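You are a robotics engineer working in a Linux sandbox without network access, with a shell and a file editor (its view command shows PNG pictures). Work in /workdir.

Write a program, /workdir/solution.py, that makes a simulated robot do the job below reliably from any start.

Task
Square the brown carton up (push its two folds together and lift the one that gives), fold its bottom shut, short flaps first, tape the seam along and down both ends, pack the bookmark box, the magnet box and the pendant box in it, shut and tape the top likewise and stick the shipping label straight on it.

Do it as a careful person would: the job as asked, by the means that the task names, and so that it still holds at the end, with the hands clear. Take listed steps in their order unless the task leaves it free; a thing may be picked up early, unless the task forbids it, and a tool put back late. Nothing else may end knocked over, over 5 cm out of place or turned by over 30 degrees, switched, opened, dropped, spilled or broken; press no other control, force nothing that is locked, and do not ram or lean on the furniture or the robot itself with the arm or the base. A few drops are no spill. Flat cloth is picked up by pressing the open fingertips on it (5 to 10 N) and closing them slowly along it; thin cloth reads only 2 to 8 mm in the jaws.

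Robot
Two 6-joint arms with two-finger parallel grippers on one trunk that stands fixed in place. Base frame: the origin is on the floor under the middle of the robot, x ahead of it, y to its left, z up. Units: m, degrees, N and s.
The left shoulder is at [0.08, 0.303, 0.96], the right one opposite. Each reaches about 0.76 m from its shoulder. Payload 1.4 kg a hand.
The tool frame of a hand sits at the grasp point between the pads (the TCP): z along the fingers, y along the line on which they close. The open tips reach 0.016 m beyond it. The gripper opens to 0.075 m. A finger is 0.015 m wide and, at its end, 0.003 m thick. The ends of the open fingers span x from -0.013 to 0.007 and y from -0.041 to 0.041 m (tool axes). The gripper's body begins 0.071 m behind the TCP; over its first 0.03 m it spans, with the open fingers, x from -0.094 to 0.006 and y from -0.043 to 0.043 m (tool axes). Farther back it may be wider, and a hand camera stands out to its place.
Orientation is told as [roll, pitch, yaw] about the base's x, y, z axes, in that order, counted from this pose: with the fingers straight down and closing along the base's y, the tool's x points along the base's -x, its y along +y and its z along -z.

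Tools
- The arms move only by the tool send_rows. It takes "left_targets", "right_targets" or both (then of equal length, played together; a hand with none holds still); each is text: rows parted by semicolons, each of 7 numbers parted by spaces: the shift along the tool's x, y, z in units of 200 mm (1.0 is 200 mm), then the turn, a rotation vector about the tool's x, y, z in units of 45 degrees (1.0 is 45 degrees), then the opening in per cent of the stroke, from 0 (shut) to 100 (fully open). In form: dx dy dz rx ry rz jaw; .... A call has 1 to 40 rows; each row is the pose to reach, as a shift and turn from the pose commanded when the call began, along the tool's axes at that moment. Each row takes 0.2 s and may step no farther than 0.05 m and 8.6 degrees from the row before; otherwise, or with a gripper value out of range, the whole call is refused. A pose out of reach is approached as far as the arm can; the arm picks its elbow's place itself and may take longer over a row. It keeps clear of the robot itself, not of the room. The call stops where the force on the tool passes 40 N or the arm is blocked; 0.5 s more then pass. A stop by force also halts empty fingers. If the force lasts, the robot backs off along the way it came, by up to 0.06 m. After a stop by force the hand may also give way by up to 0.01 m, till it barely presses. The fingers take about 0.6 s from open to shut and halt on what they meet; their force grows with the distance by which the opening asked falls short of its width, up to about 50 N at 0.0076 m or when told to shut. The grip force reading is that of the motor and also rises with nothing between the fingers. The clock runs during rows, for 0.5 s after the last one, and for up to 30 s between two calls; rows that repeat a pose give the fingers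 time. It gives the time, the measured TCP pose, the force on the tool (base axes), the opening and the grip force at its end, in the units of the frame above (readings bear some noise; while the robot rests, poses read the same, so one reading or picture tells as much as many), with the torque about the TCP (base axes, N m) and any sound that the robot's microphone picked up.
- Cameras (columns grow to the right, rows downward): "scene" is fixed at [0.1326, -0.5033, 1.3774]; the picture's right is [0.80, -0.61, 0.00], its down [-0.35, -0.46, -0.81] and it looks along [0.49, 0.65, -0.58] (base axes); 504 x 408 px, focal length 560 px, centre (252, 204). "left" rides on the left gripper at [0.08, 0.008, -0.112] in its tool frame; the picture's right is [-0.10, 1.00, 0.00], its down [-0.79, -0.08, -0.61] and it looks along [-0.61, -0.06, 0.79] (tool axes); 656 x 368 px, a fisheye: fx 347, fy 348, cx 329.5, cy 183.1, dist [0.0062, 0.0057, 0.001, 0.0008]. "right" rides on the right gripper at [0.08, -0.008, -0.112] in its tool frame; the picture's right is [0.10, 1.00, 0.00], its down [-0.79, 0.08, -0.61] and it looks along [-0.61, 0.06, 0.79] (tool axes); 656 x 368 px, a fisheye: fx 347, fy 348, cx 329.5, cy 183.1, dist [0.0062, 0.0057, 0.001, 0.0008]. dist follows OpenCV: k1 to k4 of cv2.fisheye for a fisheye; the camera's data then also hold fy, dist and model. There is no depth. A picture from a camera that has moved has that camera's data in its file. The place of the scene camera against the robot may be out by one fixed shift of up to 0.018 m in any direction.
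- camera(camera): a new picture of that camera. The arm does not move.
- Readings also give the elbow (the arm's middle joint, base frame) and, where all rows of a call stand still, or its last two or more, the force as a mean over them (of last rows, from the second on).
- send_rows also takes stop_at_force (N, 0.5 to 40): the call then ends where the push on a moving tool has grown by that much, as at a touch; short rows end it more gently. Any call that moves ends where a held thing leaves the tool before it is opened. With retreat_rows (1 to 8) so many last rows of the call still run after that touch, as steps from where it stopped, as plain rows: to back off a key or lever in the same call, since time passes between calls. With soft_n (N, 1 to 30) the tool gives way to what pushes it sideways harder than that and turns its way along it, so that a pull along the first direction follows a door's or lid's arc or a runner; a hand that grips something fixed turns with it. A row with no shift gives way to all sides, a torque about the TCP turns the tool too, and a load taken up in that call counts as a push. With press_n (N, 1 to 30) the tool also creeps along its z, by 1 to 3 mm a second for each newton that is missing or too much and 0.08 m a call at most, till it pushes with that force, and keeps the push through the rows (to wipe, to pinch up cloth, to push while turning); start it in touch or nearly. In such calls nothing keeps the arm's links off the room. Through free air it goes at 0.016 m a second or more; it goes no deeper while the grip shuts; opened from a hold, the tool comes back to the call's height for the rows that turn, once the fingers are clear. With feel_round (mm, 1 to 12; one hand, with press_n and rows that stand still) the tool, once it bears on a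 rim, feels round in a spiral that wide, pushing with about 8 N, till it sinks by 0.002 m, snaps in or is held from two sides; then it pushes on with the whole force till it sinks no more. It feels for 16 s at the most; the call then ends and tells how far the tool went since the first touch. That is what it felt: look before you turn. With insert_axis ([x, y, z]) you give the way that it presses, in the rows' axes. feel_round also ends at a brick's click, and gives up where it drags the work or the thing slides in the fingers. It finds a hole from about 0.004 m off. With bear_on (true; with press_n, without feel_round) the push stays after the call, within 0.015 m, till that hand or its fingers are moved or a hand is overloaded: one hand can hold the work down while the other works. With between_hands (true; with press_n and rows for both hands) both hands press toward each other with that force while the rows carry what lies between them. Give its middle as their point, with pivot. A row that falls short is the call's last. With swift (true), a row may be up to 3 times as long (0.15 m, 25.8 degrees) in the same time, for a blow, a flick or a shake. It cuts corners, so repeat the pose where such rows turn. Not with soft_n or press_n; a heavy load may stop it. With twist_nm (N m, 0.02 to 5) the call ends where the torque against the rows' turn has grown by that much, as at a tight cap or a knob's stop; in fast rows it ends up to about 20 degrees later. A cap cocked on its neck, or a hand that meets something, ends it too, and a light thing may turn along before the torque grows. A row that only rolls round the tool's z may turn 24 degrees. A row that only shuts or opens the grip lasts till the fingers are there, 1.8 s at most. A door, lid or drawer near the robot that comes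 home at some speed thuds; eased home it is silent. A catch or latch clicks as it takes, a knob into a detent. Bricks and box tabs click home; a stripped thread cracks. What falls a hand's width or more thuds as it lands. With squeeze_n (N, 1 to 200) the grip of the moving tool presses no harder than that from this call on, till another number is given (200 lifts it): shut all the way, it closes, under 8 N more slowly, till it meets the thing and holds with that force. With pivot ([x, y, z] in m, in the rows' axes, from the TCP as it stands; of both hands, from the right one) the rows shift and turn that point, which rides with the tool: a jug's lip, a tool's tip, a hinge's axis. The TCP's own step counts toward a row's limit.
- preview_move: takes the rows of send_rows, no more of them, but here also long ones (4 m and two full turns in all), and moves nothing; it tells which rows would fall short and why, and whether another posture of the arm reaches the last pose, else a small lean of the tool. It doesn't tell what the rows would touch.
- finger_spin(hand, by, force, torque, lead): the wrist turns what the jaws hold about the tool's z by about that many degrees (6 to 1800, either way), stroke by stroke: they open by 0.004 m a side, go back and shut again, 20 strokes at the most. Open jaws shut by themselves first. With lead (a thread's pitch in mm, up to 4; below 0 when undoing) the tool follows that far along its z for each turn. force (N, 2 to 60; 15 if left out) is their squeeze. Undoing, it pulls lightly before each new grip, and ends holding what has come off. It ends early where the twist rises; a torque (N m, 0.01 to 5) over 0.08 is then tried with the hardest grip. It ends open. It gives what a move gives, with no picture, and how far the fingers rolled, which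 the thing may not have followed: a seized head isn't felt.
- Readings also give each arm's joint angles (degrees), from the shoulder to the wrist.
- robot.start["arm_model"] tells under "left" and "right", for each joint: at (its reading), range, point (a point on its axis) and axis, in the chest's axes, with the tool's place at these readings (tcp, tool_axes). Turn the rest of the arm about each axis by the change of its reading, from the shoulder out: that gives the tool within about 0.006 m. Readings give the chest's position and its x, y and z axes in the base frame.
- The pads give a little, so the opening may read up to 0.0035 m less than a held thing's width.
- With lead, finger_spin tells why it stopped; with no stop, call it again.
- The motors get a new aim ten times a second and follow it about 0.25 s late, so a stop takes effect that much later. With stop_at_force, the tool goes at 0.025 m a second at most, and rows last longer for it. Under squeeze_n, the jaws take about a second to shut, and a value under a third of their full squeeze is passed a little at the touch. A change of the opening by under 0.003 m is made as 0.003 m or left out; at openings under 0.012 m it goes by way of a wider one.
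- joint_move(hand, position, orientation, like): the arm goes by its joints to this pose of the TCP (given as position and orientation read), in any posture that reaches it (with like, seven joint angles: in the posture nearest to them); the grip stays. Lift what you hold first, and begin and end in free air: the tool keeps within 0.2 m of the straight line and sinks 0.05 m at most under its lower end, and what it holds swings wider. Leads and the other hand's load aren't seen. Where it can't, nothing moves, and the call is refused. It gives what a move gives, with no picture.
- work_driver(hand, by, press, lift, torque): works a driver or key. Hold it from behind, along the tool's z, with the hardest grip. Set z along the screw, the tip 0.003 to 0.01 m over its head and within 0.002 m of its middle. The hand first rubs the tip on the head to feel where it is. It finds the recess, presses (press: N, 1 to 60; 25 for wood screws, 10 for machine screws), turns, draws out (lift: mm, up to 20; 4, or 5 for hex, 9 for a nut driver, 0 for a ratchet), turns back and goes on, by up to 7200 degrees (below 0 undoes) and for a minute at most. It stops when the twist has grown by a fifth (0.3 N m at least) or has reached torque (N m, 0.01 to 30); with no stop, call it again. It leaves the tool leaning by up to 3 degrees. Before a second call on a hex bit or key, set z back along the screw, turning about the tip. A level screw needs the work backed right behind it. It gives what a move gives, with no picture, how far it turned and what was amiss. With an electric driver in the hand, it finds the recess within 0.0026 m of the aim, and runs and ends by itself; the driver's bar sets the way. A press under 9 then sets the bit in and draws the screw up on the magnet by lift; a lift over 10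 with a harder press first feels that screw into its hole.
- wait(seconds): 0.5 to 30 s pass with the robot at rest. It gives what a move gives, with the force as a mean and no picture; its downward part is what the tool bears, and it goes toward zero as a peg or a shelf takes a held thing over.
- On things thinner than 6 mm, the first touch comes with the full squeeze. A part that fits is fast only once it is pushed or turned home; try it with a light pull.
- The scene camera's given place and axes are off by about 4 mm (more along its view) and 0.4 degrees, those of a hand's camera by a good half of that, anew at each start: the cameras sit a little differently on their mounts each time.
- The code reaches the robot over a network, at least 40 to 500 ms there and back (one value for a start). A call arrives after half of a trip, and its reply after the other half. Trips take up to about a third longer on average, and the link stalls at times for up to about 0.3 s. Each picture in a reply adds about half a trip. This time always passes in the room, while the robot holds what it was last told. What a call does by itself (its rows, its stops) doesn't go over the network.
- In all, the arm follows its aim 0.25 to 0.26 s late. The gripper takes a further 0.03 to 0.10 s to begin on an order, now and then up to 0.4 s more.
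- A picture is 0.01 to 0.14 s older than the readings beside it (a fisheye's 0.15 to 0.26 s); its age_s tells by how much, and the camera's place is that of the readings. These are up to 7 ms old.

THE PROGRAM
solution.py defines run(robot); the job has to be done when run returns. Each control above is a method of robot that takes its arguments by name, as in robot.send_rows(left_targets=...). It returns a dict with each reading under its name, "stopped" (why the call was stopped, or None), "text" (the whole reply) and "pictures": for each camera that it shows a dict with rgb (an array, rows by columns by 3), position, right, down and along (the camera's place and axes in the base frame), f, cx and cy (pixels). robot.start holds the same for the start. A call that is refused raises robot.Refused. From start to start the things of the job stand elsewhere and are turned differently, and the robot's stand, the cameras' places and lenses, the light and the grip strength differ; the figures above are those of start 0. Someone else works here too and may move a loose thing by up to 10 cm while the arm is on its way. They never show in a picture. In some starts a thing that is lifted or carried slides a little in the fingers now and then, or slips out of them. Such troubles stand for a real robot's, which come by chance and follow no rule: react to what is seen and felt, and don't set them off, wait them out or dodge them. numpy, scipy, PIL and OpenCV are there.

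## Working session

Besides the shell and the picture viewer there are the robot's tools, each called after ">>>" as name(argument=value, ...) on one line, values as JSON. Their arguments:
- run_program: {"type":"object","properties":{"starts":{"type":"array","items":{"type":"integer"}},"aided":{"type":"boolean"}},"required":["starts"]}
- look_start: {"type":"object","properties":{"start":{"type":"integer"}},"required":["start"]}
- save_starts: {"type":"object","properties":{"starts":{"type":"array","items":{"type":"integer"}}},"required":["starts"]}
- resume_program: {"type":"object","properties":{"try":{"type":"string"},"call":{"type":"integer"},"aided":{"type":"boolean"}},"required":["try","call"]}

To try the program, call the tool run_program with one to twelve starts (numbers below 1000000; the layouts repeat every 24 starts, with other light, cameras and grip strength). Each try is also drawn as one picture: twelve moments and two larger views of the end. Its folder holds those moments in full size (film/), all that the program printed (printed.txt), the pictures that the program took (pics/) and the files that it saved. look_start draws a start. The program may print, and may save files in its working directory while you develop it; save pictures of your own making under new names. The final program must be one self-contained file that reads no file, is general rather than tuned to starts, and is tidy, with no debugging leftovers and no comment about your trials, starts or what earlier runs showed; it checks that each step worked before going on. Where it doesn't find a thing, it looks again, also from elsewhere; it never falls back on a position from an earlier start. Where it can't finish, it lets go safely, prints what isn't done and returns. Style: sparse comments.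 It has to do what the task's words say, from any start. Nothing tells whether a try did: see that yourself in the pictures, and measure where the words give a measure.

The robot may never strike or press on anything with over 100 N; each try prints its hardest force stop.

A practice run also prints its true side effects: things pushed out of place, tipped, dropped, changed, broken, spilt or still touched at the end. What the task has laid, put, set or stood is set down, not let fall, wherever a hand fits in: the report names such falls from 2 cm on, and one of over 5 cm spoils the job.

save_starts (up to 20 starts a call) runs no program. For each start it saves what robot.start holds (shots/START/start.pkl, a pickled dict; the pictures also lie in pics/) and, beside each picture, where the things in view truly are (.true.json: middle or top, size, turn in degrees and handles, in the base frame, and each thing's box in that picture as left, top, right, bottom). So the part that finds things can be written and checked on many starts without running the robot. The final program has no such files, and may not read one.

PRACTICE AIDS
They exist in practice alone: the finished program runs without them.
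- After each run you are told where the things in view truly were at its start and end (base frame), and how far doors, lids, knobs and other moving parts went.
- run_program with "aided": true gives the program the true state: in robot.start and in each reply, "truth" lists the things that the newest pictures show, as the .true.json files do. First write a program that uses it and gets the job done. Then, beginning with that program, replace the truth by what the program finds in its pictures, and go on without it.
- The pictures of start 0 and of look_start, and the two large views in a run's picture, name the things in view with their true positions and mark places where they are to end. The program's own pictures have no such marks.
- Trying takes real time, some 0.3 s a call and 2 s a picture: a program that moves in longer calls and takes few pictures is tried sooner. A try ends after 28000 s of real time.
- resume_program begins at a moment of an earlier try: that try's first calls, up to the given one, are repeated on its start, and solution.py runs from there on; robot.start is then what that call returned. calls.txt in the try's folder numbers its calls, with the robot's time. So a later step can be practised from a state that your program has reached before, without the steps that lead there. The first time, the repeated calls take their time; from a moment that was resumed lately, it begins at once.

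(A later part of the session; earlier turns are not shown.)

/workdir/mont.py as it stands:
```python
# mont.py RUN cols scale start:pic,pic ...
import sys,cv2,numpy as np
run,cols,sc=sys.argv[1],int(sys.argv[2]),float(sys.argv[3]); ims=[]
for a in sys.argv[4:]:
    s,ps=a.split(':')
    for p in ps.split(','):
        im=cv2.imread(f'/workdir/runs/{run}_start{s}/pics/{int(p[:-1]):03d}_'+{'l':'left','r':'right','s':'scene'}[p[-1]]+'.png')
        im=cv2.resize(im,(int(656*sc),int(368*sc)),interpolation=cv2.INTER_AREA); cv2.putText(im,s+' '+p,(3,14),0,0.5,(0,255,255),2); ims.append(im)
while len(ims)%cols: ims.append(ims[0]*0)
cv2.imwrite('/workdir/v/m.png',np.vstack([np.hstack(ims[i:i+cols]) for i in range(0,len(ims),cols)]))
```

View /workdir/v/m2.png

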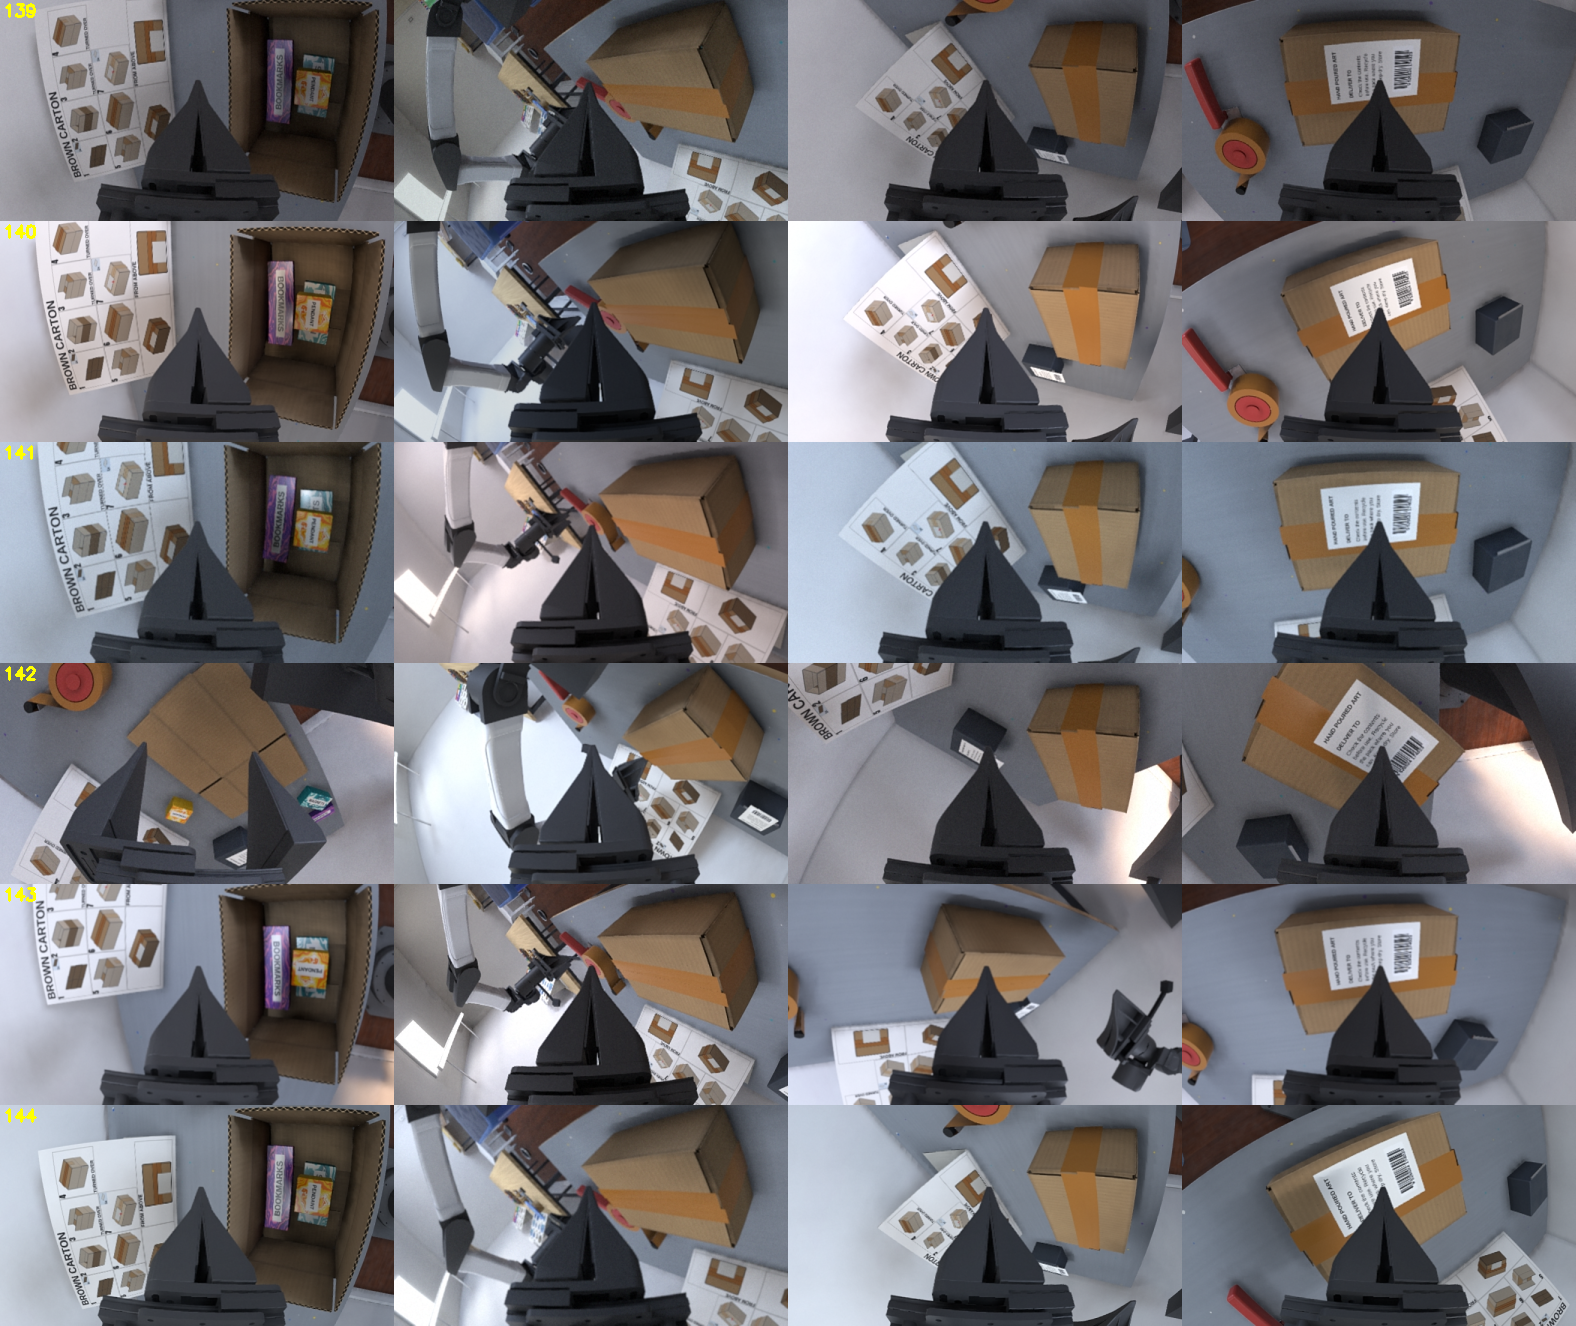

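View /workdir/v/m3.png

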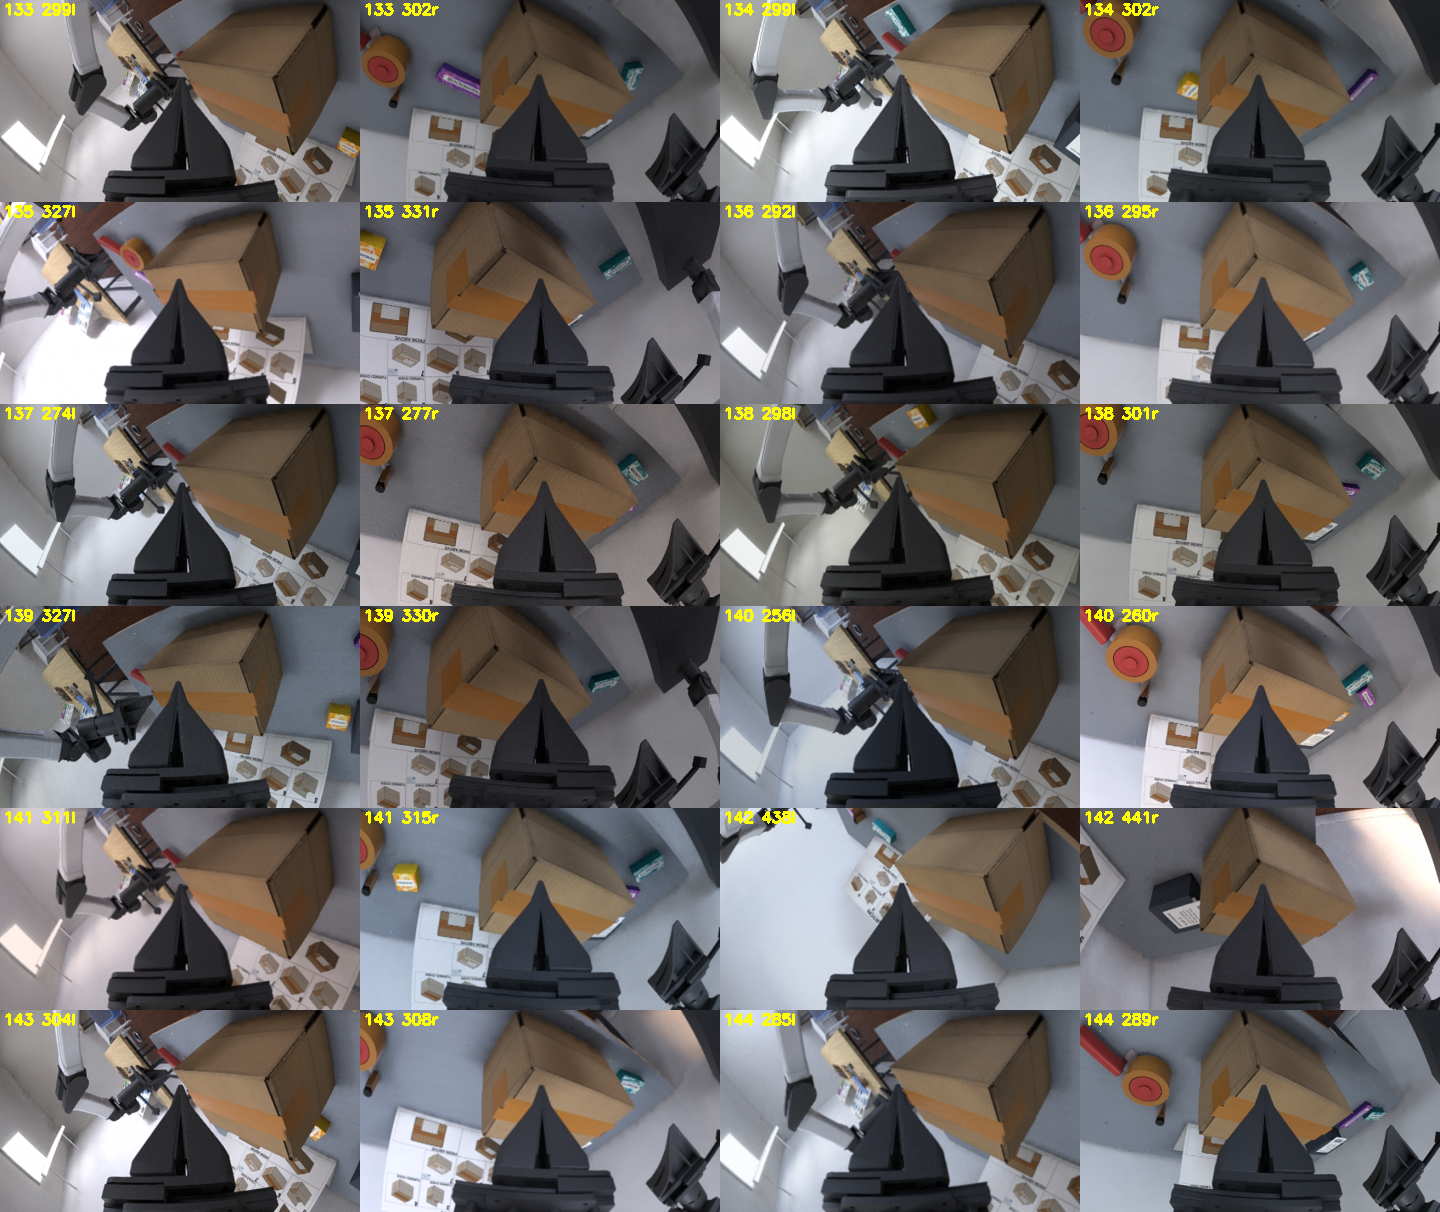

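```bash
cd /workdir && python3 mont.py 128 4 0.55 142:553l,556r,569r 135:334l,348l 139:313l,316r,344l 137:525r,528r,540r,543r 143:517l,523r,526r,529r 142:332l,373l,377r,380l,646l,649r,663r,672r,683r,686r,705r,748r; ls runs/128_start139
```

```text
calls.txt
film
film.png
pics
printed.txt
solution.py
```

View /workdir/v/m.png

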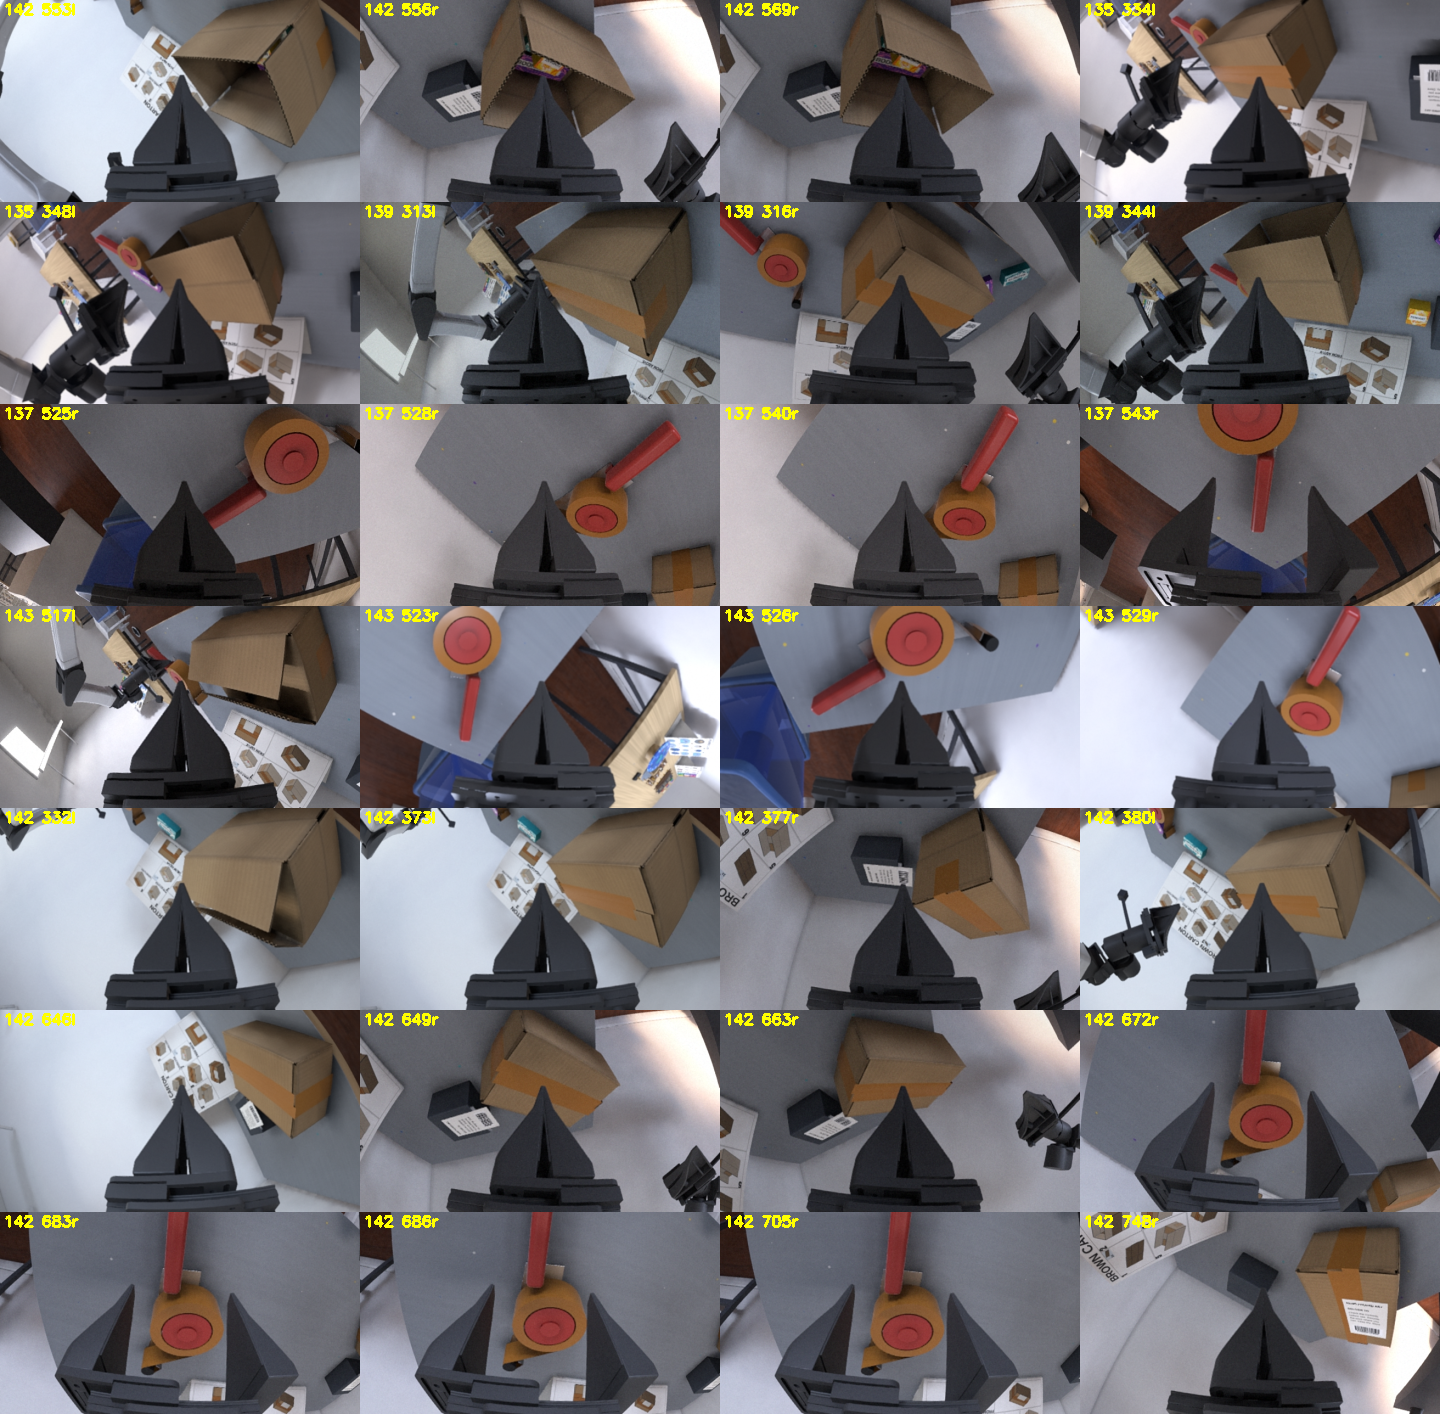

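>>> run_program(starts=[145,146,147,148,149,150,151,152,153,154,155,156])

```text
start 145: the program ran to its end; ended at 1080 s after 508 calls; force stops 0; side effects: none; picture: runs/129_start145/film.png
truly, at the start (base frame, m): brown carton middle [0.359, -0.075, 0.742], turned -83.0 degrees; bookmark box middle [0.398, 0.344, 0.751], turned 74.0 degrees; brown carton inside top [0.315, -0.081, 0.818], turned -83.0 degrees; magnet box middle [0.403, 0.149, 0.755], turned -177.0 degrees; pendant box middle [0.579, -0.071, 0.757], turned 59.0 degrees; shipping label middle [0.54, 0.128, 0.815], turned -110.0 degrees; brown carton left bottom flap middle [0.27, -0.051, 0.748], turned to 0.0 degrees (shut 90.0, open 0.0); brown carton front bottom flap middle [0.271, -0.087, 0.742], turned to 0.0 degrees (shut 90.0, open 0.0); brown carton left wall middle [0.354, -0.04, 0.748], turned to 2.0 degrees (shut 90.0, open 0.0); label feeder middle [0.564, 0.119, 0.777], turned -110.0 degrees; brown carton left top flap middle [0.439, -0.03, 0.748], turned to 0.0 degrees (shut 90.0, open 0.0); brown carton back bottom flap middle [0.29, -0.235, 0.751], turned to 0.0 degrees (shut 90.0, open 0.0); brown carton back wall middle [0.378, -0.224, 0.751], turned to 178.0 degrees (shut 90.0, open 0.0); brown carton front top flap middle [0.447, -0.064, 0.742], turned to 0.0 degrees (shut 90.0, open 0.0); brown carton right bottom flap middle [0.298, -0.27, 0.744], turned to -0.0 degrees (shut 90.0, open 0.0); brown carton right wall middle [0.383, -0.259, 0.744], turned to 2.0 degrees (shut 90.0, open 0.0)
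truly, at the end (base frame, m): brown carton middle [0.511, -0.133, 0.792], turned -89.0 degrees; shipping label middle [0.409, -0.141, 0.845], turned -178.0 degrees; brown carton right top flap middle [0.433, -0.211, 0.839], turned to 90.0 degrees (shut 90.0, open 0.0); brown carton back top flap middle [0.395, -0.14, 0.843], turned to 90.3 degrees (shut 90.0, open 0.0); brown carton right wall middle [0.435, -0.249, 0.792], turned to 87.7 degrees (shut 90.0, open 0.0); brown carton front top flap middle [0.472, -0.133, 0.843], turned to 90.0 degrees (shut 90.0, open 0.0); brown carton back wall middle [0.357, -0.141, 0.792], turned to 92.3 degrees (shut 90.0, open 0.0); brown carton left top flap middle [0.434, -0.063, 0.835], turned to 96.4 degrees (shut 90.0, open 0.0); red tape gun middle [0.447, -0.448, 0.769], turned -9.0 degrees; label feeder middle [0.564, 0.119, 0.777], turned -110.0 degrees; brown carton left wall middle [0.432, -0.025, 0.792], turned to 87.7 degrees (shut 90.0, open 0.0); brown carton left bottom flap middle [0.434, -0.063, 0.745], turned to 89.7 degrees (shut 90.0, open 0.0)
truly, parts that move: brown carton left bottom flap turns from 90 (shut) to 0 (open) degrees: 0 at the start, 0 to 156.3 on the way, 89.7 at the end; brown carton front bottom flap turns from 90 (shut) to 0 (open) degrees: 0 at the start, 0 to 90.5 on the way, 90 at the end; brown carton left wall turns from 90 (shut) to 0 (open) degrees: 2 at the start, 2 to 135 on the way, 87.7 at the end; brown carton left top flap turns from 90 (shut) to 0 (open) degrees: 0 at the start, 0 to 158.2 on the way, 96.4 at the end; brown carton back bottom flap turns from 90 (shut) to 0 (open) degrees: 0 at the start, 0 to 90.3 on the way, 90 at the end; brown carton back wall turns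 from 90 (shut) to 0 (open) degrees: 178 at the start, 45 to 178 on the way, 92.3 at the end; brown carton front top flap turns from 90 (shut) to 0 (open) degrees: 0 at the start, -0.8 to 90.1 on the way, 90 at the end; brown carton right bottom flap turns from 90 (shut) to 0 (open) degrees: -0 at the start, -0 to 148.5 on the way, 89.7 at the end

start 146: the program ran to its end; ended at 1173 s after 594 calls; force stops 0; side effects: none; picture: runs/129_start146/film.png
truly, at the start (base frame, m): brown carton middle [0.387, -0.099, 0.742], turned -88.0 degrees; bookmark box middle [0.514, 0.237, 0.751], turned 109.0 degrees; brown carton inside top [0.343, -0.101, 0.818], turned -88.0 degrees; magnet box middle [0.372, 0.143, 0.755], turned 20.0 degrees; pendant box middle [0.52, 0.079, 0.757], turned 164.0 degrees; shipping label middle [0.649, 0.107, 0.815], turned -101.0 degrees; brown carton front bottom flap middle [0.299, -0.103, 0.742], turned to 0.0 degrees (shut 90.0, open 0.0); brown carton left bottom flap middle [0.301, -0.067, 0.748], turned to 0.0 degrees (shut 90.0, open 0.0); brown carton back bottom flap middle [0.305, -0.252, 0.751], turned to 0.0 degrees (shut 90.0, open 0.0); brown carton left wall middle [0.386, -0.064, 0.748], turned to 2.0 degrees (shut 90.0, open 0.0); brown carton back wall middle [0.394, -0.249, 0.751], turned to 178.0 degrees (shut 90.0, open 0.0); brown carton right bottom flap middle [0.31, -0.287, 0.744], turned to -0.0 degrees (shut 90.0, open 0.0); brown carton right wall middle [0.395, -0.284, 0.744], turned to 2.0 degrees (shut 90.0, open 0.0); brown carton left top flap middle [0.471, -0.06, 0.748], turned to 0.0 degrees (shut 90.0, open 0.0); brown carton front top flap middle [0.476, -0.095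, 0.742], turned to 0.0 degrees (shut 90.0, open 0.0); brown carton back top flap middle [0.482, -0.245, 0.751], turned to 0.0 degrees (shut 90.0, open 0.0)
truly, at the end (base frame, m): brown carton middle [0.512, -0.109, 0.792], turned -89.0 degrees; shipping label middle [0.409, -0.114, 0.845], turned -177.0 degrees; brown carton right top flap middle [0.437, -0.185, 0.839], turned to 90.1 degrees (shut 90.0, open 0.0); brown carton back top flap middle [0.397, -0.112, 0.843], turned to 90.3 degrees (shut 90.0, open 0.0); brown carton right wall middle [0.438, -0.223, 0.792], turned to 89.4 degrees (shut 90.0, open 0.0); brown carton front top flap middle [0.474, -0.109, 0.843], turned to 90.2 degrees (shut 90.0, open 0.0); brown carton back wall middle [0.359, -0.113, 0.792], turned to 90.6 degrees (shut 90.0, open 0.0); brown carton left top flap middle [0.434, -0.037, 0.837], turned to 92.5 degrees (shut 90.0, open 0.0); brown carton left wall middle [0.433, 0.001, 0.792], turned to 89.4 degrees (shut 90.0, open 0.0); red tape gun middle [0.526, -0.456, 0.769], turned -4.0 degrees; label feeder middle [0.675, 0.102, 0.777], turned -101.0 degrees
truly, parts that move: brown carton front bottom flap turns from 90 (shut) to 0 (open) degrees: 0 at the start, 0 to 90.3 on the way, 90 at the end; brown carton left bottom flap turns from 90 (shut) to 0 (open) degrees: 0 at the start, 0 to 149 on the way, 89.7 at the end; brown carton back bottom flap turns from 90 (shut) to 0 (open) degrees: 0 at the start, 0 to 90.3 on the way, 90 at the end; brown carton left wall turns from 90 (shut) to 0 (open) degrees: 2 at the start, 2 to 135 on the way, 89.4 at the end; brown carton back wall turns from 90 (shut) to 0 (open) degrees: 178 at the start, 45 to 178 on the way, 90.6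 at the end; brown carton right bottom flap turns from 90 (shut) to 0 (open) degrees: -0 at the start, -0 to 146.8 on the way, 89.7 at the end; brown carton right wall turns from 90 (shut) to 0 (open) degrees: 2 at the start, 2 to 92.6 on the way, 89.4 at the end; brown carton left top flap turns from 90 (shut) to 0 (open) degrees: 0 at the start, 0 to 152.2 on the way, 92.5 at the end

start 147: the program ran to its end; ended at 1060 s after 518 calls; force stops 0; side effects: none; picture: runs/129_start147/film.png
truly, at the start (base frame, m): brown carton middle [0.396, -0.034, 0.742], turned -89.0 degrees; bookmark box middle [0.454, 0.222, 0.751], turned 93.0 degrees; brown carton inside top [0.352, -0.035, 0.818], turned -89.0 degrees; magnet box middle [0.348, 0.168, 0.755], turned 49.0 degrees; pendant box middle [0.577, -0.185, 0.757], turned 68.0 degrees; shipping label middle [0.563, 0.077, 0.815], turned -55.0 degrees; brown carton back bottom flap middle [0.311, -0.186, 0.751], turned to 0.0 degrees (shut 90.0, open 0.0); brown carton back wall middle [0.4, -0.184, 0.751], turned to 178.0 degrees (shut 90.0, open 0.0); brown carton front bottom flap middle [0.308, -0.036, 0.742], turned to 0.0 degrees (shut 90.0, open 0.0); brown carton left bottom flap middle [0.311, -0.001, 0.748], turned to 0.0 degrees (shut 90.0, open 0.0); brown carton left wall middle [0.396, 0.001, 0.748], turned to 2.0 degrees (shut 90.0, open 0.0); brown carton back top flap middle [0.489, -0.182, 0.751], turned to 0.0 degrees (shut 90.0, open 0.0); brown carton front top flap middle [0.485, -0.032, 0.742], turned to 0.0 degrees (shut 90.0, open 0.0); brown carton left top flap middle [0.48, 0.003, 0.748], turned to 0.0 degrees (shut 90.0, open 0.0); label feeder middle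 [0.584, 0.092, 0.777], turned -55.0 degrees
truly, at the end (base frame, m): brown carton middle [0.534, -0.222, 0.792], turned -81.0 degrees; shipping label middle [0.427, -0.243, 0.845], turned -171.0 degrees; brown carton back top flap middle [0.421, -0.246, 0.843], turned to 90.3 degrees (shut 90.0, open 0.0); brown carton right top flap middle [0.469, -0.31, 0.839], turned to 90.0 degrees (shut 90.0, open 0.0); brown carton front top flap middle [0.496, -0.228, 0.843], turned to 90.2 degrees (shut 90.0, open 0.0); brown carton left top flap middle [0.448, -0.164, 0.836], turned to 94.4 degrees (shut 90.0, open 0.0); brown carton back wall middle [0.383, -0.252, 0.792], turned to 92.3 degrees (shut 90.0, open 0.0); brown carton right wall middle [0.476, -0.348, 0.792], turned to 87.7 degrees (shut 90.0, open 0.0); brown carton left wall middle [0.441, -0.127, 0.792], turned to 87.7 degrees (shut 90.0, open 0.0); label feeder middle [0.584, 0.092, 0.777], turned -55.0 degrees; red tape gun middle [0.587, -0.553, 0.769], turned -9.0 degrees
truly, parts that move: brown carton back bottom flap turns from 90 (shut) to 0 (open) degrees: 0 at the start, 0 to 90.3 on the way, 90 at the end; brown carton back wall turns from 90 (shut) to 0 (open) degrees: 178 at the start, 45 to 178 on the way, 92.3 at the end; brown carton front bottom flap turns from 90 (shut) to 0 (open) degrees: 0 at the start, 0 to 90.4 on the way, 90 at the end; brown carton left bottom flap turns from 90 (shut) to 0 (open) degrees: 0 at the start, 0 to 152.5 on the way, 89.7 at the end; brown carton left wall turns from 90 (shut) to 0 (open) degrees: 2 at the start, 2 to 135 on the way, 87.7 at the end; brown carton back top flap turns from 90 (shut) to 0 (open) degrees: 0 at the start, -0.6 to 90.3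 on the way, 90.3 at the end; brown carton front top flap turns from 90 (shut) to 0 (open) degrees: 0 at the start, -0.3 to 90.3 on the way, 90.2 at the end; brown carton left top flap turns from 90 (shut) to 0 (open) degrees: 0 at the start, -0.2 to 155.3 on the way, 94.4 at the end

start 148: the program ran to its end; ended at 1116 s after 554 calls; force stops 0; side effects: none; picture: runs/129_start148/film.png
truly, at the start (base frame, m): brown carton middle [0.506, -0.089, 0.742], turned -113.0 degrees; bookmark box middle [0.491, 0.227, 0.751], turned 0.0 degrees; brown carton inside top [0.464, -0.071, 0.818], turned -113.0 degrees; magnet box middle [0.386, 0.135, 0.755], turned -134.0 degrees; pendant box middle [0.547, 0.107, 0.757], turned 30.0 degrees; shipping label middle [0.649, 0.19, 0.815], turned -75.0 degrees; brown carton back bottom flap middle [0.366, -0.193, 0.751], turned to 0.0 degrees (shut 90.0, open 0.0); brown carton front bottom flap middle [0.424, -0.054, 0.742], turned to 0.0 degrees (shut 90.0, open 0.0); brown carton right bottom flap middle [0.356, -0.227, 0.744], turned to -0.0 degrees (shut 90.0, open 0.0); brown carton left bottom flap middle [0.441, -0.023, 0.748], turned to 0.0 degrees (shut 90.0, open 0.0); brown carton back wall middle [0.448, -0.227, 0.751], turned to 178.0 degrees (shut 90.0, open 0.0); brown carton right wall middle [0.434, -0.26, 0.744], turned to 2.0 degrees (shut 90.0, open 0.0); brown carton left wall middle [0.519, -0.056, 0.748], turned to 2.0 degrees (shut 90.0, open 0.0); brown carton back top flap middle [0.53, -0.261, 0.751], turned to 0.0 degrees (shut 90.0, open 0.0); brown carton right top flap middle [0.513, -0.292, 0.744], turned to -0.0 degrees (shut 90.0, open 0.0); brown carton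 front top flap middle [0.588, -0.123, 0.742], turned to 0.0 degrees (shut 90.0, open 0.0)
truly, at the end (base frame, m): brown carton middle [0.531, -0.113, 0.792], turned -90.0 degrees; shipping label middle [0.429, -0.122, 0.845], turned -178.0 degrees; brown carton right top flap middle [0.453, -0.19, 0.839], turned to 90.0 degrees (shut 90.0, open 0.0); brown carton back top flap middle [0.416, -0.119, 0.843], turned to 90.3 degrees (shut 90.0, open 0.0); brown carton right wall middle [0.455, -0.228, 0.792], turned to 87.4 degrees (shut 90.0, open 0.0); brown carton front top flap middle [0.493, -0.113, 0.843], turned to 90.2 degrees (shut 90.0, open 0.0); brown carton back wall middle [0.378, -0.119, 0.792], turned to 92.6 degrees (shut 90.0, open 0.0); brown carton left top flap middle [0.456, -0.042, 0.838], turned to 92.0 degrees (shut 90.0, open 0.0); brown carton left wall middle [0.454, -0.004, 0.792], turned to 87.4 degrees (shut 90.0, open 0.0); red tape gun middle [0.592, -0.394, 0.769], turned 19.0 degrees; label feeder middle [0.674, 0.197, 0.777], turned -75.0 degrees
truly, parts that move: brown carton back bottom flap turns from 90 (shut) to 0 (open) degrees: 0 at the start, 0 to 90.3 on the way, 90 at the end; brown carton front bottom flap turns from 90 (shut) to 0 (open) degrees: 0 at the start, 0 to 90.4 on the way, 90 at the end; brown carton right bottom flap turns from 90 (shut) to 0 (open) degrees: -0 at the start, -0 to 149.6 on the way, 89.7 at the end; brown carton left bottom flap turns from 90 (shut) to 0 (open) degrees: 0 at the start, 0 to 151.2 on the way, 89.7 at the end; brown carton back wall turns from 90 (shut) to 0 (open) degrees: 178 at the start, 45 to 178 on the way, 92.6 at the end; brown carton right wall turns from 90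 (shut) to 0 (open) degrees: 2 at the start, 2 to 92.5 on the way, 87.4 at the end; brown carton left wall turns from 90 (shut) to 0 (open) degrees: 2 at the start, 2 to 135 on the way, 87.4 at the end; brown carton back top flap turns from 90 (shut) to 0 (open) degrees: 0 at the start, -0.4 to 90.3 on the way, 90.3 at the end

start 149: the program ran to its end; ended at 1147 s after 514 calls; force stops 0; side effects: none; picture: runs/129_start149/film.png
truly, at the start (base frame, m): bookmark box middle [0.465, 0.306, 0.751], turned -47.0 degrees; brown carton inside top [0.474, 0.053, 0.818], turned -123.0 degrees; magnet box middle [0.335, 0.264, 0.755], turned 115.0 degrees; pendant box middle [0.671, 0.118, 0.757], turned 124.0 degrees; shipping label middle [0.643, 0.242, 0.815], turned -87.0 degrees; brown carton left bottom flap middle [0.46, 0.104, 0.748], turned to 0.0 degrees (shut 90.0, open 0.0); brown carton back bottom flap middle [0.355, -0.048, 0.751], turned to 0.0 degrees (shut 90.0, open 0.0); brown carton right bottom flap middle [0.339, -0.08, 0.744], turned to -0.0 degrees (shut 90.0, open 0.0); brown carton front bottom flap middle [0.437, 0.077, 0.742], turned to 0.0 degrees (shut 90.0, open 0.0); brown carton back wall middle [0.429, -0.097, 0.751], turned to 178.0 degrees (shut 90.0, open 0.0); brown carton right wall middle [0.41, -0.127, 0.744], turned to 2.0 degrees (shut 90.0, open 0.0); brown carton left wall middle [0.531, 0.058, 0.748], turned to 2.0 degrees (shut 90.0, open 0.0); brown carton right top flap middle [0.481, -0.173, 0.744], turned to -0.0 degrees (shut 90.0, open 0.0); brown carton back top flap middle [0.503, -0.146, 0.751], turned to 0.0 degrees (shut 90.0, open 0.0); label feeder middle [0.669, 0.243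, 0.777], turned -87.0 degrees; brown carton left top flap middle [0.602, 0.011, 0.748], turned to 0.0 degrees (shut 90.0, open 0.0)
truly, at the end (base frame, m): brown carton middle [0.508, -0.12, 0.792], turned -90.0 degrees; shipping label middle [0.407, -0.124, 0.845], turned -178.0 degrees; brown carton right top flap middle [0.43, -0.196, 0.839], turned to 90.0 degrees (shut 90.0, open 0.0); brown carton back top flap middle [0.393, -0.126, 0.843], turned to 90.3 degrees (shut 90.0, open 0.0); brown carton right wall middle [0.431, -0.234, 0.792], turned to 87.5 degrees (shut 90.0, open 0.0); brown carton front top flap middle [0.47, -0.12, 0.843], turned to 90.2 degrees (shut 90.0, open 0.0); brown carton back wall middle [0.355, -0.126, 0.792], turned to 92.5 degrees (shut 90.0, open 0.0); brown carton left top flap middle [0.433, -0.049, 0.837], turned to 93.1 degrees (shut 90.0, open 0.0); red tape gun middle [0.574, -0.383, 0.769], turned -1.0 degrees; brown carton left wall middle [0.432, -0.011, 0.792], turned to 87.5 degrees (shut 90.0, open 0.0); label feeder middle [0.669, 0.243, 0.777], turned -87.0 degrees
truly, parts that move: brown carton left bottom flap turns from 90 (shut) to 0 (open) degrees: 0 at the start, 0 to 151.9 on the way, 89.7 at the end; brown carton back bottom flap turns from 90 (shut) to 0 (open) degrees: 0 at the start, 0 to 90.3 on the way, 90 at the end; brown carton right bottom flap turns from 90 (shut) to 0 (open) degrees: -0 at the start, -0 to 147.9 on the way, 89.7 at the end; brown carton front bottom flap turns from 90 (shut) to 0 (open) degrees: 0 at the start, 0 to 90.4 on the way, 90 at the end; brown carton back wall turns from 90 (shut) to 0 (open) degrees: 178 at the start, 45 to 178 on the way, 92.5 at the end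; brown carton right wall turns from 90 (shut) to 0 (open) degrees: 2 at the start, 2 to 92.5 on the way, 87.5 at the end; brown carton left wall turns from 90 (shut) to 0 (open) degrees: 2 at the start, 2 to 135 on the way, 87.5 at the end; brown carton right top flap turns from 90 (shut) to 0 (open) degrees: -0 at the start, -0 to 145.9 on the way, 90 at the end

start 150: the program ran to its end; ended at 1312 s after 556 calls; force stops 0; side effects: none; picture: runs/129_start150/film.png
truly, at the start (base frame, m): brown carton middle [0.463, -0.002, 0.742], turned -78.0 degrees; bookmark box middle [0.568, 0.233, 0.751], turned -91.0 degrees; brown carton inside top [0.419, -0.012, 0.818], turned -78.0 degrees; magnet box middle [0.447, 0.265, 0.755], turned 39.0 degrees; pendant box middle [0.676, -0.068, 0.757], turned 87.0 degrees; shipping label middle [0.728, 0.212, 0.815], turned -67.0 degrees; brown carton back bottom flap middle [0.408, -0.168, 0.751], turned to 0.0 degrees (shut 90.0, open 0.0); brown carton front bottom flap middle [0.376, -0.021, 0.742], turned to 0.0 degrees (shut 90.0, open 0.0); brown carton left bottom flap middle [0.372, 0.014, 0.748], turned to 0.0 degrees (shut 90.0, open 0.0); brown carton right bottom flap middle [0.419, -0.201, 0.744], turned to -0.0 degrees (shut 90.0, open 0.0); brown carton back wall middle [0.494, -0.149, 0.751], turned to 178.0 degrees (shut 90.0, open 0.0); brown carton left wall middle [0.455, 0.032, 0.748], turned to 2.0 degrees (shut 90.0, open 0.0); brown carton right wall middle [0.502, -0.183, 0.744], turned to 2.0 degrees (shut 90.0, open 0.0); brown carton back top flap middle [0.581, -0.13, 0.751], turned to 0.0 degrees (shut 90.0, open 0.0); brown carton front top flap middle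 [0.549, 0.017, 0.742], turned to 0.0 degrees (shut 90.0, open 0.0); brown carton left top flap middle [0.538, 0.05, 0.748], turned to 0.0 degrees (shut 90.0, open 0.0)
truly, at the end (base frame, m): shipping label middle [0.444, -0.167, 0.845], turned 180.0 degrees; brown carton right top flap middle [0.465, -0.234, 0.839], turned to 90.0 degrees (shut 90.0, open 0.0); brown carton back top flap middle [0.43, -0.162, 0.843], turned to 90.3 degrees (shut 90.0, open 0.0); brown carton right wall middle [0.465, -0.272, 0.792], turned to 87.5 degrees (shut 90.0, open 0.0); brown carton front top flap middle [0.507, -0.159, 0.843], turned to 90.2 degrees (shut 90.0, open 0.0); brown carton back wall middle [0.392, -0.161, 0.792], turned to 92.5 degrees (shut 90.0, open 0.0); brown carton left top flap middle [0.472, -0.087, 0.838], turned to 91.2 degrees (shut 90.0, open 0.0); brown carton left wall middle [0.472, -0.049, 0.792], turned to 87.5 degrees (shut 90.0, open 0.0); red tape gun middle [0.579, -0.462, 0.769], turned 5.0 degrees
truly, parts that move: brown carton back bottom flap turns from 90 (shut) to 0 (open) degrees: 0 at the start, 0 to 90.3 on the way, 90 at the end; brown carton front bottom flap turns from 90 (shut) to 0 (open) degrees: 0 at the start, 0 to 90.4 on the way, 90 at the end; brown carton left bottom flap turns from 90 (shut) to 0 (open) degrees: 0 at the start, 0 to 150.8 on the way, 89.7 at the end; brown carton right bottom flap turns from 90 (shut) to 0 (open) degrees: -0 at the start, -0 to 148.4 on the way, 89.7 at the end; brown carton back wall turns from 90 (shut) to 0 (open) degrees: 178 at the start, 45 to 178 on the way, 92.5 at the end; brown carton left wall turns from 90 (shut) to 0 (open) degrees: 2 at the start, 2 to 135 on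 the way, 87.5 at the end; brown carton right wall turns from 90 (shut) to 0 (open) degrees: 2 at the start, 2 to 135 on the way, 87.5 at the end; brown carton back top flap turns from 90 (shut) to 0 (open) degrees: 0 at the start, -0.6 to 90.3 on the way, 90.3 at the end

start 151: the program ran to its end; ended at 1297 s after 613 calls; force stops 0; side effects: none; picture: runs/129_start151/film.png
truly, at the start (base frame, m): brown carton middle [0.463, -0.038, 0.742], turned -65.0 degrees; bookmark box middle [0.497, 0.217, 0.751], turned -86.0 degrees; brown carton inside top [0.423, -0.056, 0.818], turned -65.0 degrees; magnet box middle [0.415, 0.173, 0.755], turned -87.0 degrees; pendant box middle [0.624, 0.085, 0.757], turned -85.0 degrees; shipping label middle [0.593, 0.274, 0.815], turned -87.0 degrees; brown carton left bottom flap middle [0.371, -0.041, 0.748], turned to 0.0 degrees (shut 90.0, open 0.0); brown carton front bottom flap middle [0.383, -0.075, 0.742], turned to 0.0 degrees (shut 90.0, open 0.0); brown carton left wall middle [0.449, -0.006, 0.748], turned to 2.0 degrees (shut 90.0, open 0.0); label feeder middle [0.619, 0.275, 0.777], turned -87.0 degrees; brown carton back bottom flap middle [0.445, -0.211, 0.751], turned to 0.0 degrees (shut 90.0, open 0.0); brown carton left top flap middle [0.526, 0.03, 0.748], turned to 0.0 degrees (shut 90.0, open 0.0); brown carton back wall middle [0.526, -0.174, 0.751], turned to 178.0 degrees (shut 90.0, open 0.0); brown carton front top flap middle [0.544, -0.001, 0.742], turned to 0.0 degrees (shut 90.0, open 0.0); brown carton back top flap middle [0.607, -0.137, 0.751], turned to 0.0 degrees (shut 90.0, open 0.0)
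truly, at the end (base frame, m): brown carton middle [0.536, -0.123, 0.792], turned -91.0 degrees; shipping label middle [0.429, -0.128, 0.845], turned 180.0 degrees; brown carton right top flap middle [0.456, -0.198, 0.839], turned to 90.0 degrees (shut 90.0, open 0.0); brown carton back top flap middle [0.421, -0.126, 0.843], turned to 90.3 degrees (shut 90.0, open 0.0); brown carton right wall middle [0.457, -0.236, 0.792], turned to 87.7 degrees (shut 90.0, open 0.0); brown carton front top flap middle [0.498, -0.122, 0.843], turned to 90.2 degrees (shut 90.0, open 0.0); brown carton back wall middle [0.382, -0.125, 0.792], turned to 92.3 degrees (shut 90.0, open 0.0); brown carton left top flap middle [0.462, -0.05, 0.837], turned to 93.5 degrees (shut 90.0, open 0.0); label feeder middle [0.619, 0.275, 0.777], turned -87.0 degrees; brown carton left wall middle [0.461, -0.012, 0.792], turned to 87.7 degrees (shut 90.0, open 0.0); red tape gun middle [0.589, -0.43, 0.769], turned 15.0 degrees
truly, parts that move: brown carton left bottom flap turns from 90 (shut) to 0 (open) degrees: 0 at the start, 0 to 157.7 on the way, 89.7 at the end; brown carton front bottom flap turns from 90 (shut) to 0 (open) degrees: 0 at the start, 0 to 90.5 on the way, 90 at the end; brown carton left wall turns from 90 (shut) to 0 (open) degrees: 2 at the start, 2 to 135 on the way, 87.7 at the end; brown carton back bottom flap turns from 90 (shut) to 0 (open) degrees: 0 at the start, 0 to 90.3 on the way, 90 at the end; brown carton left top flap turns from 90 (shut) to 0 (open) degrees: 0 at the start, 0 to 153.8 on the way, 93.5 at the end; brown carton back wall turns from 90 (shut) to 0 (open) degrees: 178 at the start, 45 to 178 on the way, 92.3 at the end; brown carton front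 top flap turns from 90 (shut) to 0 (open) degrees: 0 at the start, -0.1 to 90.3 on the way, 90.2 at the end; brown carton back top flap turns from 90 (shut) to 0 (open) degrees: 0 at the start, -1.1 to 90.3 on the way, 90.3 at the end

start 152: the program ran to its end; ended at 1227 s after 511 calls; force stops 0; side effects: none; picture: runs/129_start152/film.png
truly, at the start (base frame, m): brown carton middle [0.376, -0.109, 0.742], turned -71.0 degrees; bookmark box middle [0.515, 0.172, 0.751], turned -111.0 degrees; brown carton inside top [0.333, -0.123, 0.818], turned -71.0 degrees; magnet box middle [0.349, 0.135, 0.755], turned 18.0 degrees; pendant box middle [0.585, -0.11, 0.757], turned -163.0 degrees; shipping label middle [0.641, 0.085, 0.815], turned -63.0 degrees; brown carton left wall middle [0.364, -0.075, 0.748], turned to 2.0 degrees (shut 90.0, open 0.0); brown carton left bottom flap middle [0.284, -0.103, 0.748], turned to 0.0 degrees (shut 90.0, open 0.0); brown carton front bottom flap middle [0.292, -0.138, 0.742], turned to 0.0 degrees (shut 90.0, open 0.0); brown carton left top flap middle [0.444, -0.048, 0.748], turned to 0.0 degrees (shut 90.0, open 0.0); brown carton back bottom flap middle [0.341, -0.279, 0.751], turned to 0.0 degrees (shut 90.0, open 0.0); brown carton front top flap middle [0.46, -0.079, 0.742], turned to 0.0 degrees (shut 90.0, open 0.0); brown carton back wall middle [0.425, -0.25, 0.751], turned to 178.0 degrees (shut 90.0, open 0.0); brown carton right bottom flap middle [0.356, -0.311, 0.744], turned to -0.0 degrees (shut 90.0, open 0.0); brown carton right wall middle [0.436, -0.284, 0.744], turned to 2.0 degrees (shut 90.0, open 0.0); brown carton back top flap middle [0.509, -0.221, 0.751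], turned to 0.0 degrees (shut 90.0, open 0.0)
truly, at the end (base frame, m): brown carton middle [0.474, -0.141, 0.792], turned -84.0 degrees; shipping label middle [0.371, -0.164, 0.845], turned -175.0 degrees; brown carton right top flap middle [0.403, -0.226, 0.839], turned to 90.0 degrees (shut 90.0, open 0.0); brown carton back top flap middle [0.359, -0.159, 0.843], turned to 90.3 degrees (shut 90.0, open 0.0); brown carton right wall middle [0.409, -0.263, 0.792], turned to 87.5 degrees (shut 90.0, open 0.0); brown carton front top flap middle [0.436, -0.145, 0.843], turned to 90.2 degrees (shut 90.0, open 0.0); brown carton back wall middle [0.321, -0.163, 0.792], turned to 92.5 degrees (shut 90.0, open 0.0); brown carton left top flap middle [0.392, -0.079, 0.836], turned to 94.5 degrees (shut 90.0, open 0.0); brown carton left wall middle [0.386, -0.041, 0.792], turned to 87.5 degrees (shut 90.0, open 0.0); red tape gun middle [0.512, -0.519, 0.769], turned -7.0 degrees; label feeder middle [0.664, 0.097, 0.777], turned -62.0 degrees
truly, parts that move: brown carton left wall turns from 90 (shut) to 0 (open) degrees: 2 at the start, 2 to 135 on the way, 87.5 at the end; brown carton left bottom flap turns from 90 (shut) to 0 (open) degrees: 0 at the start, 0 to 152.5 on the way, 89.7 at the end; brown carton front bottom flap turns from 90 (shut) to 0 (open) degrees: 0 at the start, 0 to 90.4 on the way, 90 at the end; brown carton left top flap turns from 90 (shut) to 0 (open) degrees: 0 at the start, -0.2 to 155.4 on the way, 94.5 at the end; brown carton back bottom flap turns from 90 (shut) to 0 (open) degrees: 0 at the start, 0 to 90.4 on the way, 90 at the end; brown carton front top flap turns from 90 (shut) to 0 (open) degrees: 0 at the start,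 0 to 90.3 on the way, 90.2 at the end; brown carton back wall turns from 90 (shut) to 0 (open) degrees: 178 at the start, 45 to 178 on the way, 92.5 at the end; brown carton right bottom flap turns from 90 (shut) to 0 (open) degrees: -0 at the start, -0 to 147.8 on the way, 89.7 at the end

start 153: the program ran to its end; ended at 1196 s after 620 calls; force stops 0; side effects: none; picture: runs/129_start153/film.png
truly, at the start (base frame, m): bookmark box middle [0.528, 0.163, 0.751], turned 90.0 degrees; brown carton inside top [0.487, -0.165, 0.818], turned -94.0 degrees; magnet box middle [0.43, 0.071, 0.755], turned -69.0 degrees; pendant box middle [0.714, -0.157, 0.757], turned -85.0 degrees; shipping label middle [0.685, 0.11, 0.815], turned -90.0 degrees; brown carton left bottom flap middle [0.449, -0.127, 0.748], turned to 0.0 degrees (shut 90.0, open 0.0); brown carton front bottom flap middle [0.443, -0.162, 0.742], turned to 0.0 degrees (shut 90.0, open 0.0); brown carton back bottom flap middle [0.433, -0.312, 0.751], turned to 0.0 degrees (shut 90.0, open 0.0); brown carton left wall middle [0.534, -0.133, 0.748], turned to 2.0 degrees (shut 90.0, open 0.0); brown carton back wall middle [0.522, -0.317, 0.751], turned to 178.0 degrees (shut 90.0, open 0.0); brown carton left top flap middle [0.619, -0.138, 0.748], turned to 0.0 degrees (shut 90.0, open 0.0); brown carton front top flap middle [0.62, -0.174, 0.742], turned to 0.0 degrees (shut 90.0, open 0.0); brown carton back top flap middle [0.61, -0.323, 0.751], turned to 0.0 degrees (shut 90.0, open 0.0); label feeder middle [0.711, 0.11, 0.777], turned -90.0 degrees
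truly, at the end (base frame, m): brown carton middle [0.572, -0.129, 0.792], turned -91.0 degrees; shipping label middle [0.471, -0.136, 0.845], turned -179.0 degrees; brown carton right top flap middle [0.493, -0.204, 0.839], turned to 90.3 degrees (shut 90.0, open 0.0); brown carton back top flap middle [0.456, -0.133, 0.843], turned to 90.3 degrees (shut 90.0, open 0.0); brown carton right wall middle [0.493, -0.242, 0.792], turned to 87.9 degrees (shut 90.0, open 0.0); brown carton back wall middle [0.418, -0.132, 0.792], turned to 92.1 degrees (shut 90.0, open 0.0); brown carton front top flap middle [0.534, -0.128, 0.843], turned to 90.3 degrees (shut 90.0, open 0.0); brown carton left top flap middle [0.497, -0.057, 0.837], turned to 93.9 degrees (shut 90.0, open 0.0); brown carton left wall middle [0.496, -0.019, 0.792], turned to 87.9 degrees (shut 90.0, open 0.0); red tape gun middle [0.585, -0.513, 0.769], turned 3.0 degrees
truly, parts that move: brown carton left bottom flap turns from 90 (shut) to 0 (open) degrees: 0 at the start, 0 to 153.4 on the way, 89.7 at the end; brown carton front bottom flap turns from 90 (shut) to 0 (open) degrees: 0 at the start, 0 to 90.4 on the way, 90 at the end; brown carton back bottom flap turns from 90 (shut) to 0 (open) degrees: 0 at the start, 0 to 90.3 on the way, 90 at the end; brown carton left wall turns from 90 (shut) to 0 (open) degrees: 2 at the start, 2 to 135 on the way, 87.9 at the end; brown carton back wall turns from 90 (shut) to 0 (open) degrees: 178 at the start, 45 to 178 on the way, 92.1 at the end; brown carton left top flap turns from 90 (shut) to 0 (open) degrees: 0 at the start, 0 to 154.3 on the way, 93.9 at the end; brown carton front top flap turns from 90 (shut) to 0 (open) degrees: 0 at the start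, -0.2 to 90.4 on the way, 90.3 at the end; brown carton back top flap turns from 90 (shut) to 0 (open) degrees: 0 at the start, -1.5 to 90.4 on the way, 90.3 at the end

start 154: the program ran to its end; ended at 1148 s after 543 calls; force stops 0; side effects: none; picture: runs/129_start154/film.png
truly, at the start (base frame, m): brown carton middle [0.495, -0.102, 0.742], turned -81.0 degrees; bookmark box middle [0.375, 0.253, 0.751], turned 161.0 degrees; brown carton inside top [0.451, -0.109, 0.818], turned -81.0 degrees; magnet box middle [0.38, 0.098, 0.755], turned -7.0 degrees; pendant box middle [0.673, -0.086, 0.757], turned -177.0 degrees; shipping label middle [0.54, 0.227, 0.815], turned -113.0 degrees; brown carton left bottom flap middle [0.405, -0.081, 0.748], turned to 0.0 degrees (shut 90.0, open 0.0); brown carton front bottom flap middle [0.407, -0.116, 0.742], turned to 0.0 degrees (shut 90.0, open 0.0); brown carton left wall middle [0.489, -0.067, 0.748], turned to 2.0 degrees (shut 90.0, open 0.0); label feeder middle [0.564, 0.217, 0.777], turned -113.0 degrees; brown carton left top flap middle [0.573, -0.053, 0.748], turned to 0.0 degrees (shut 90.0, open 0.0); brown carton right bottom flap middle [0.442, -0.298, 0.744], turned to -0.0 degrees (shut 90.0, open 0.0); red tape gun middle [0.507, -0.419, 0.769], turned -7.0 degrees; brown carton back bottom flap middle [0.432, -0.264, 0.751], turned to 0.0 degrees (shut 90.0, open 0.0); brown carton back wall middle [0.52, -0.25, 0.751], turned to 178.0 degrees (shut 90.0, open 0.0)
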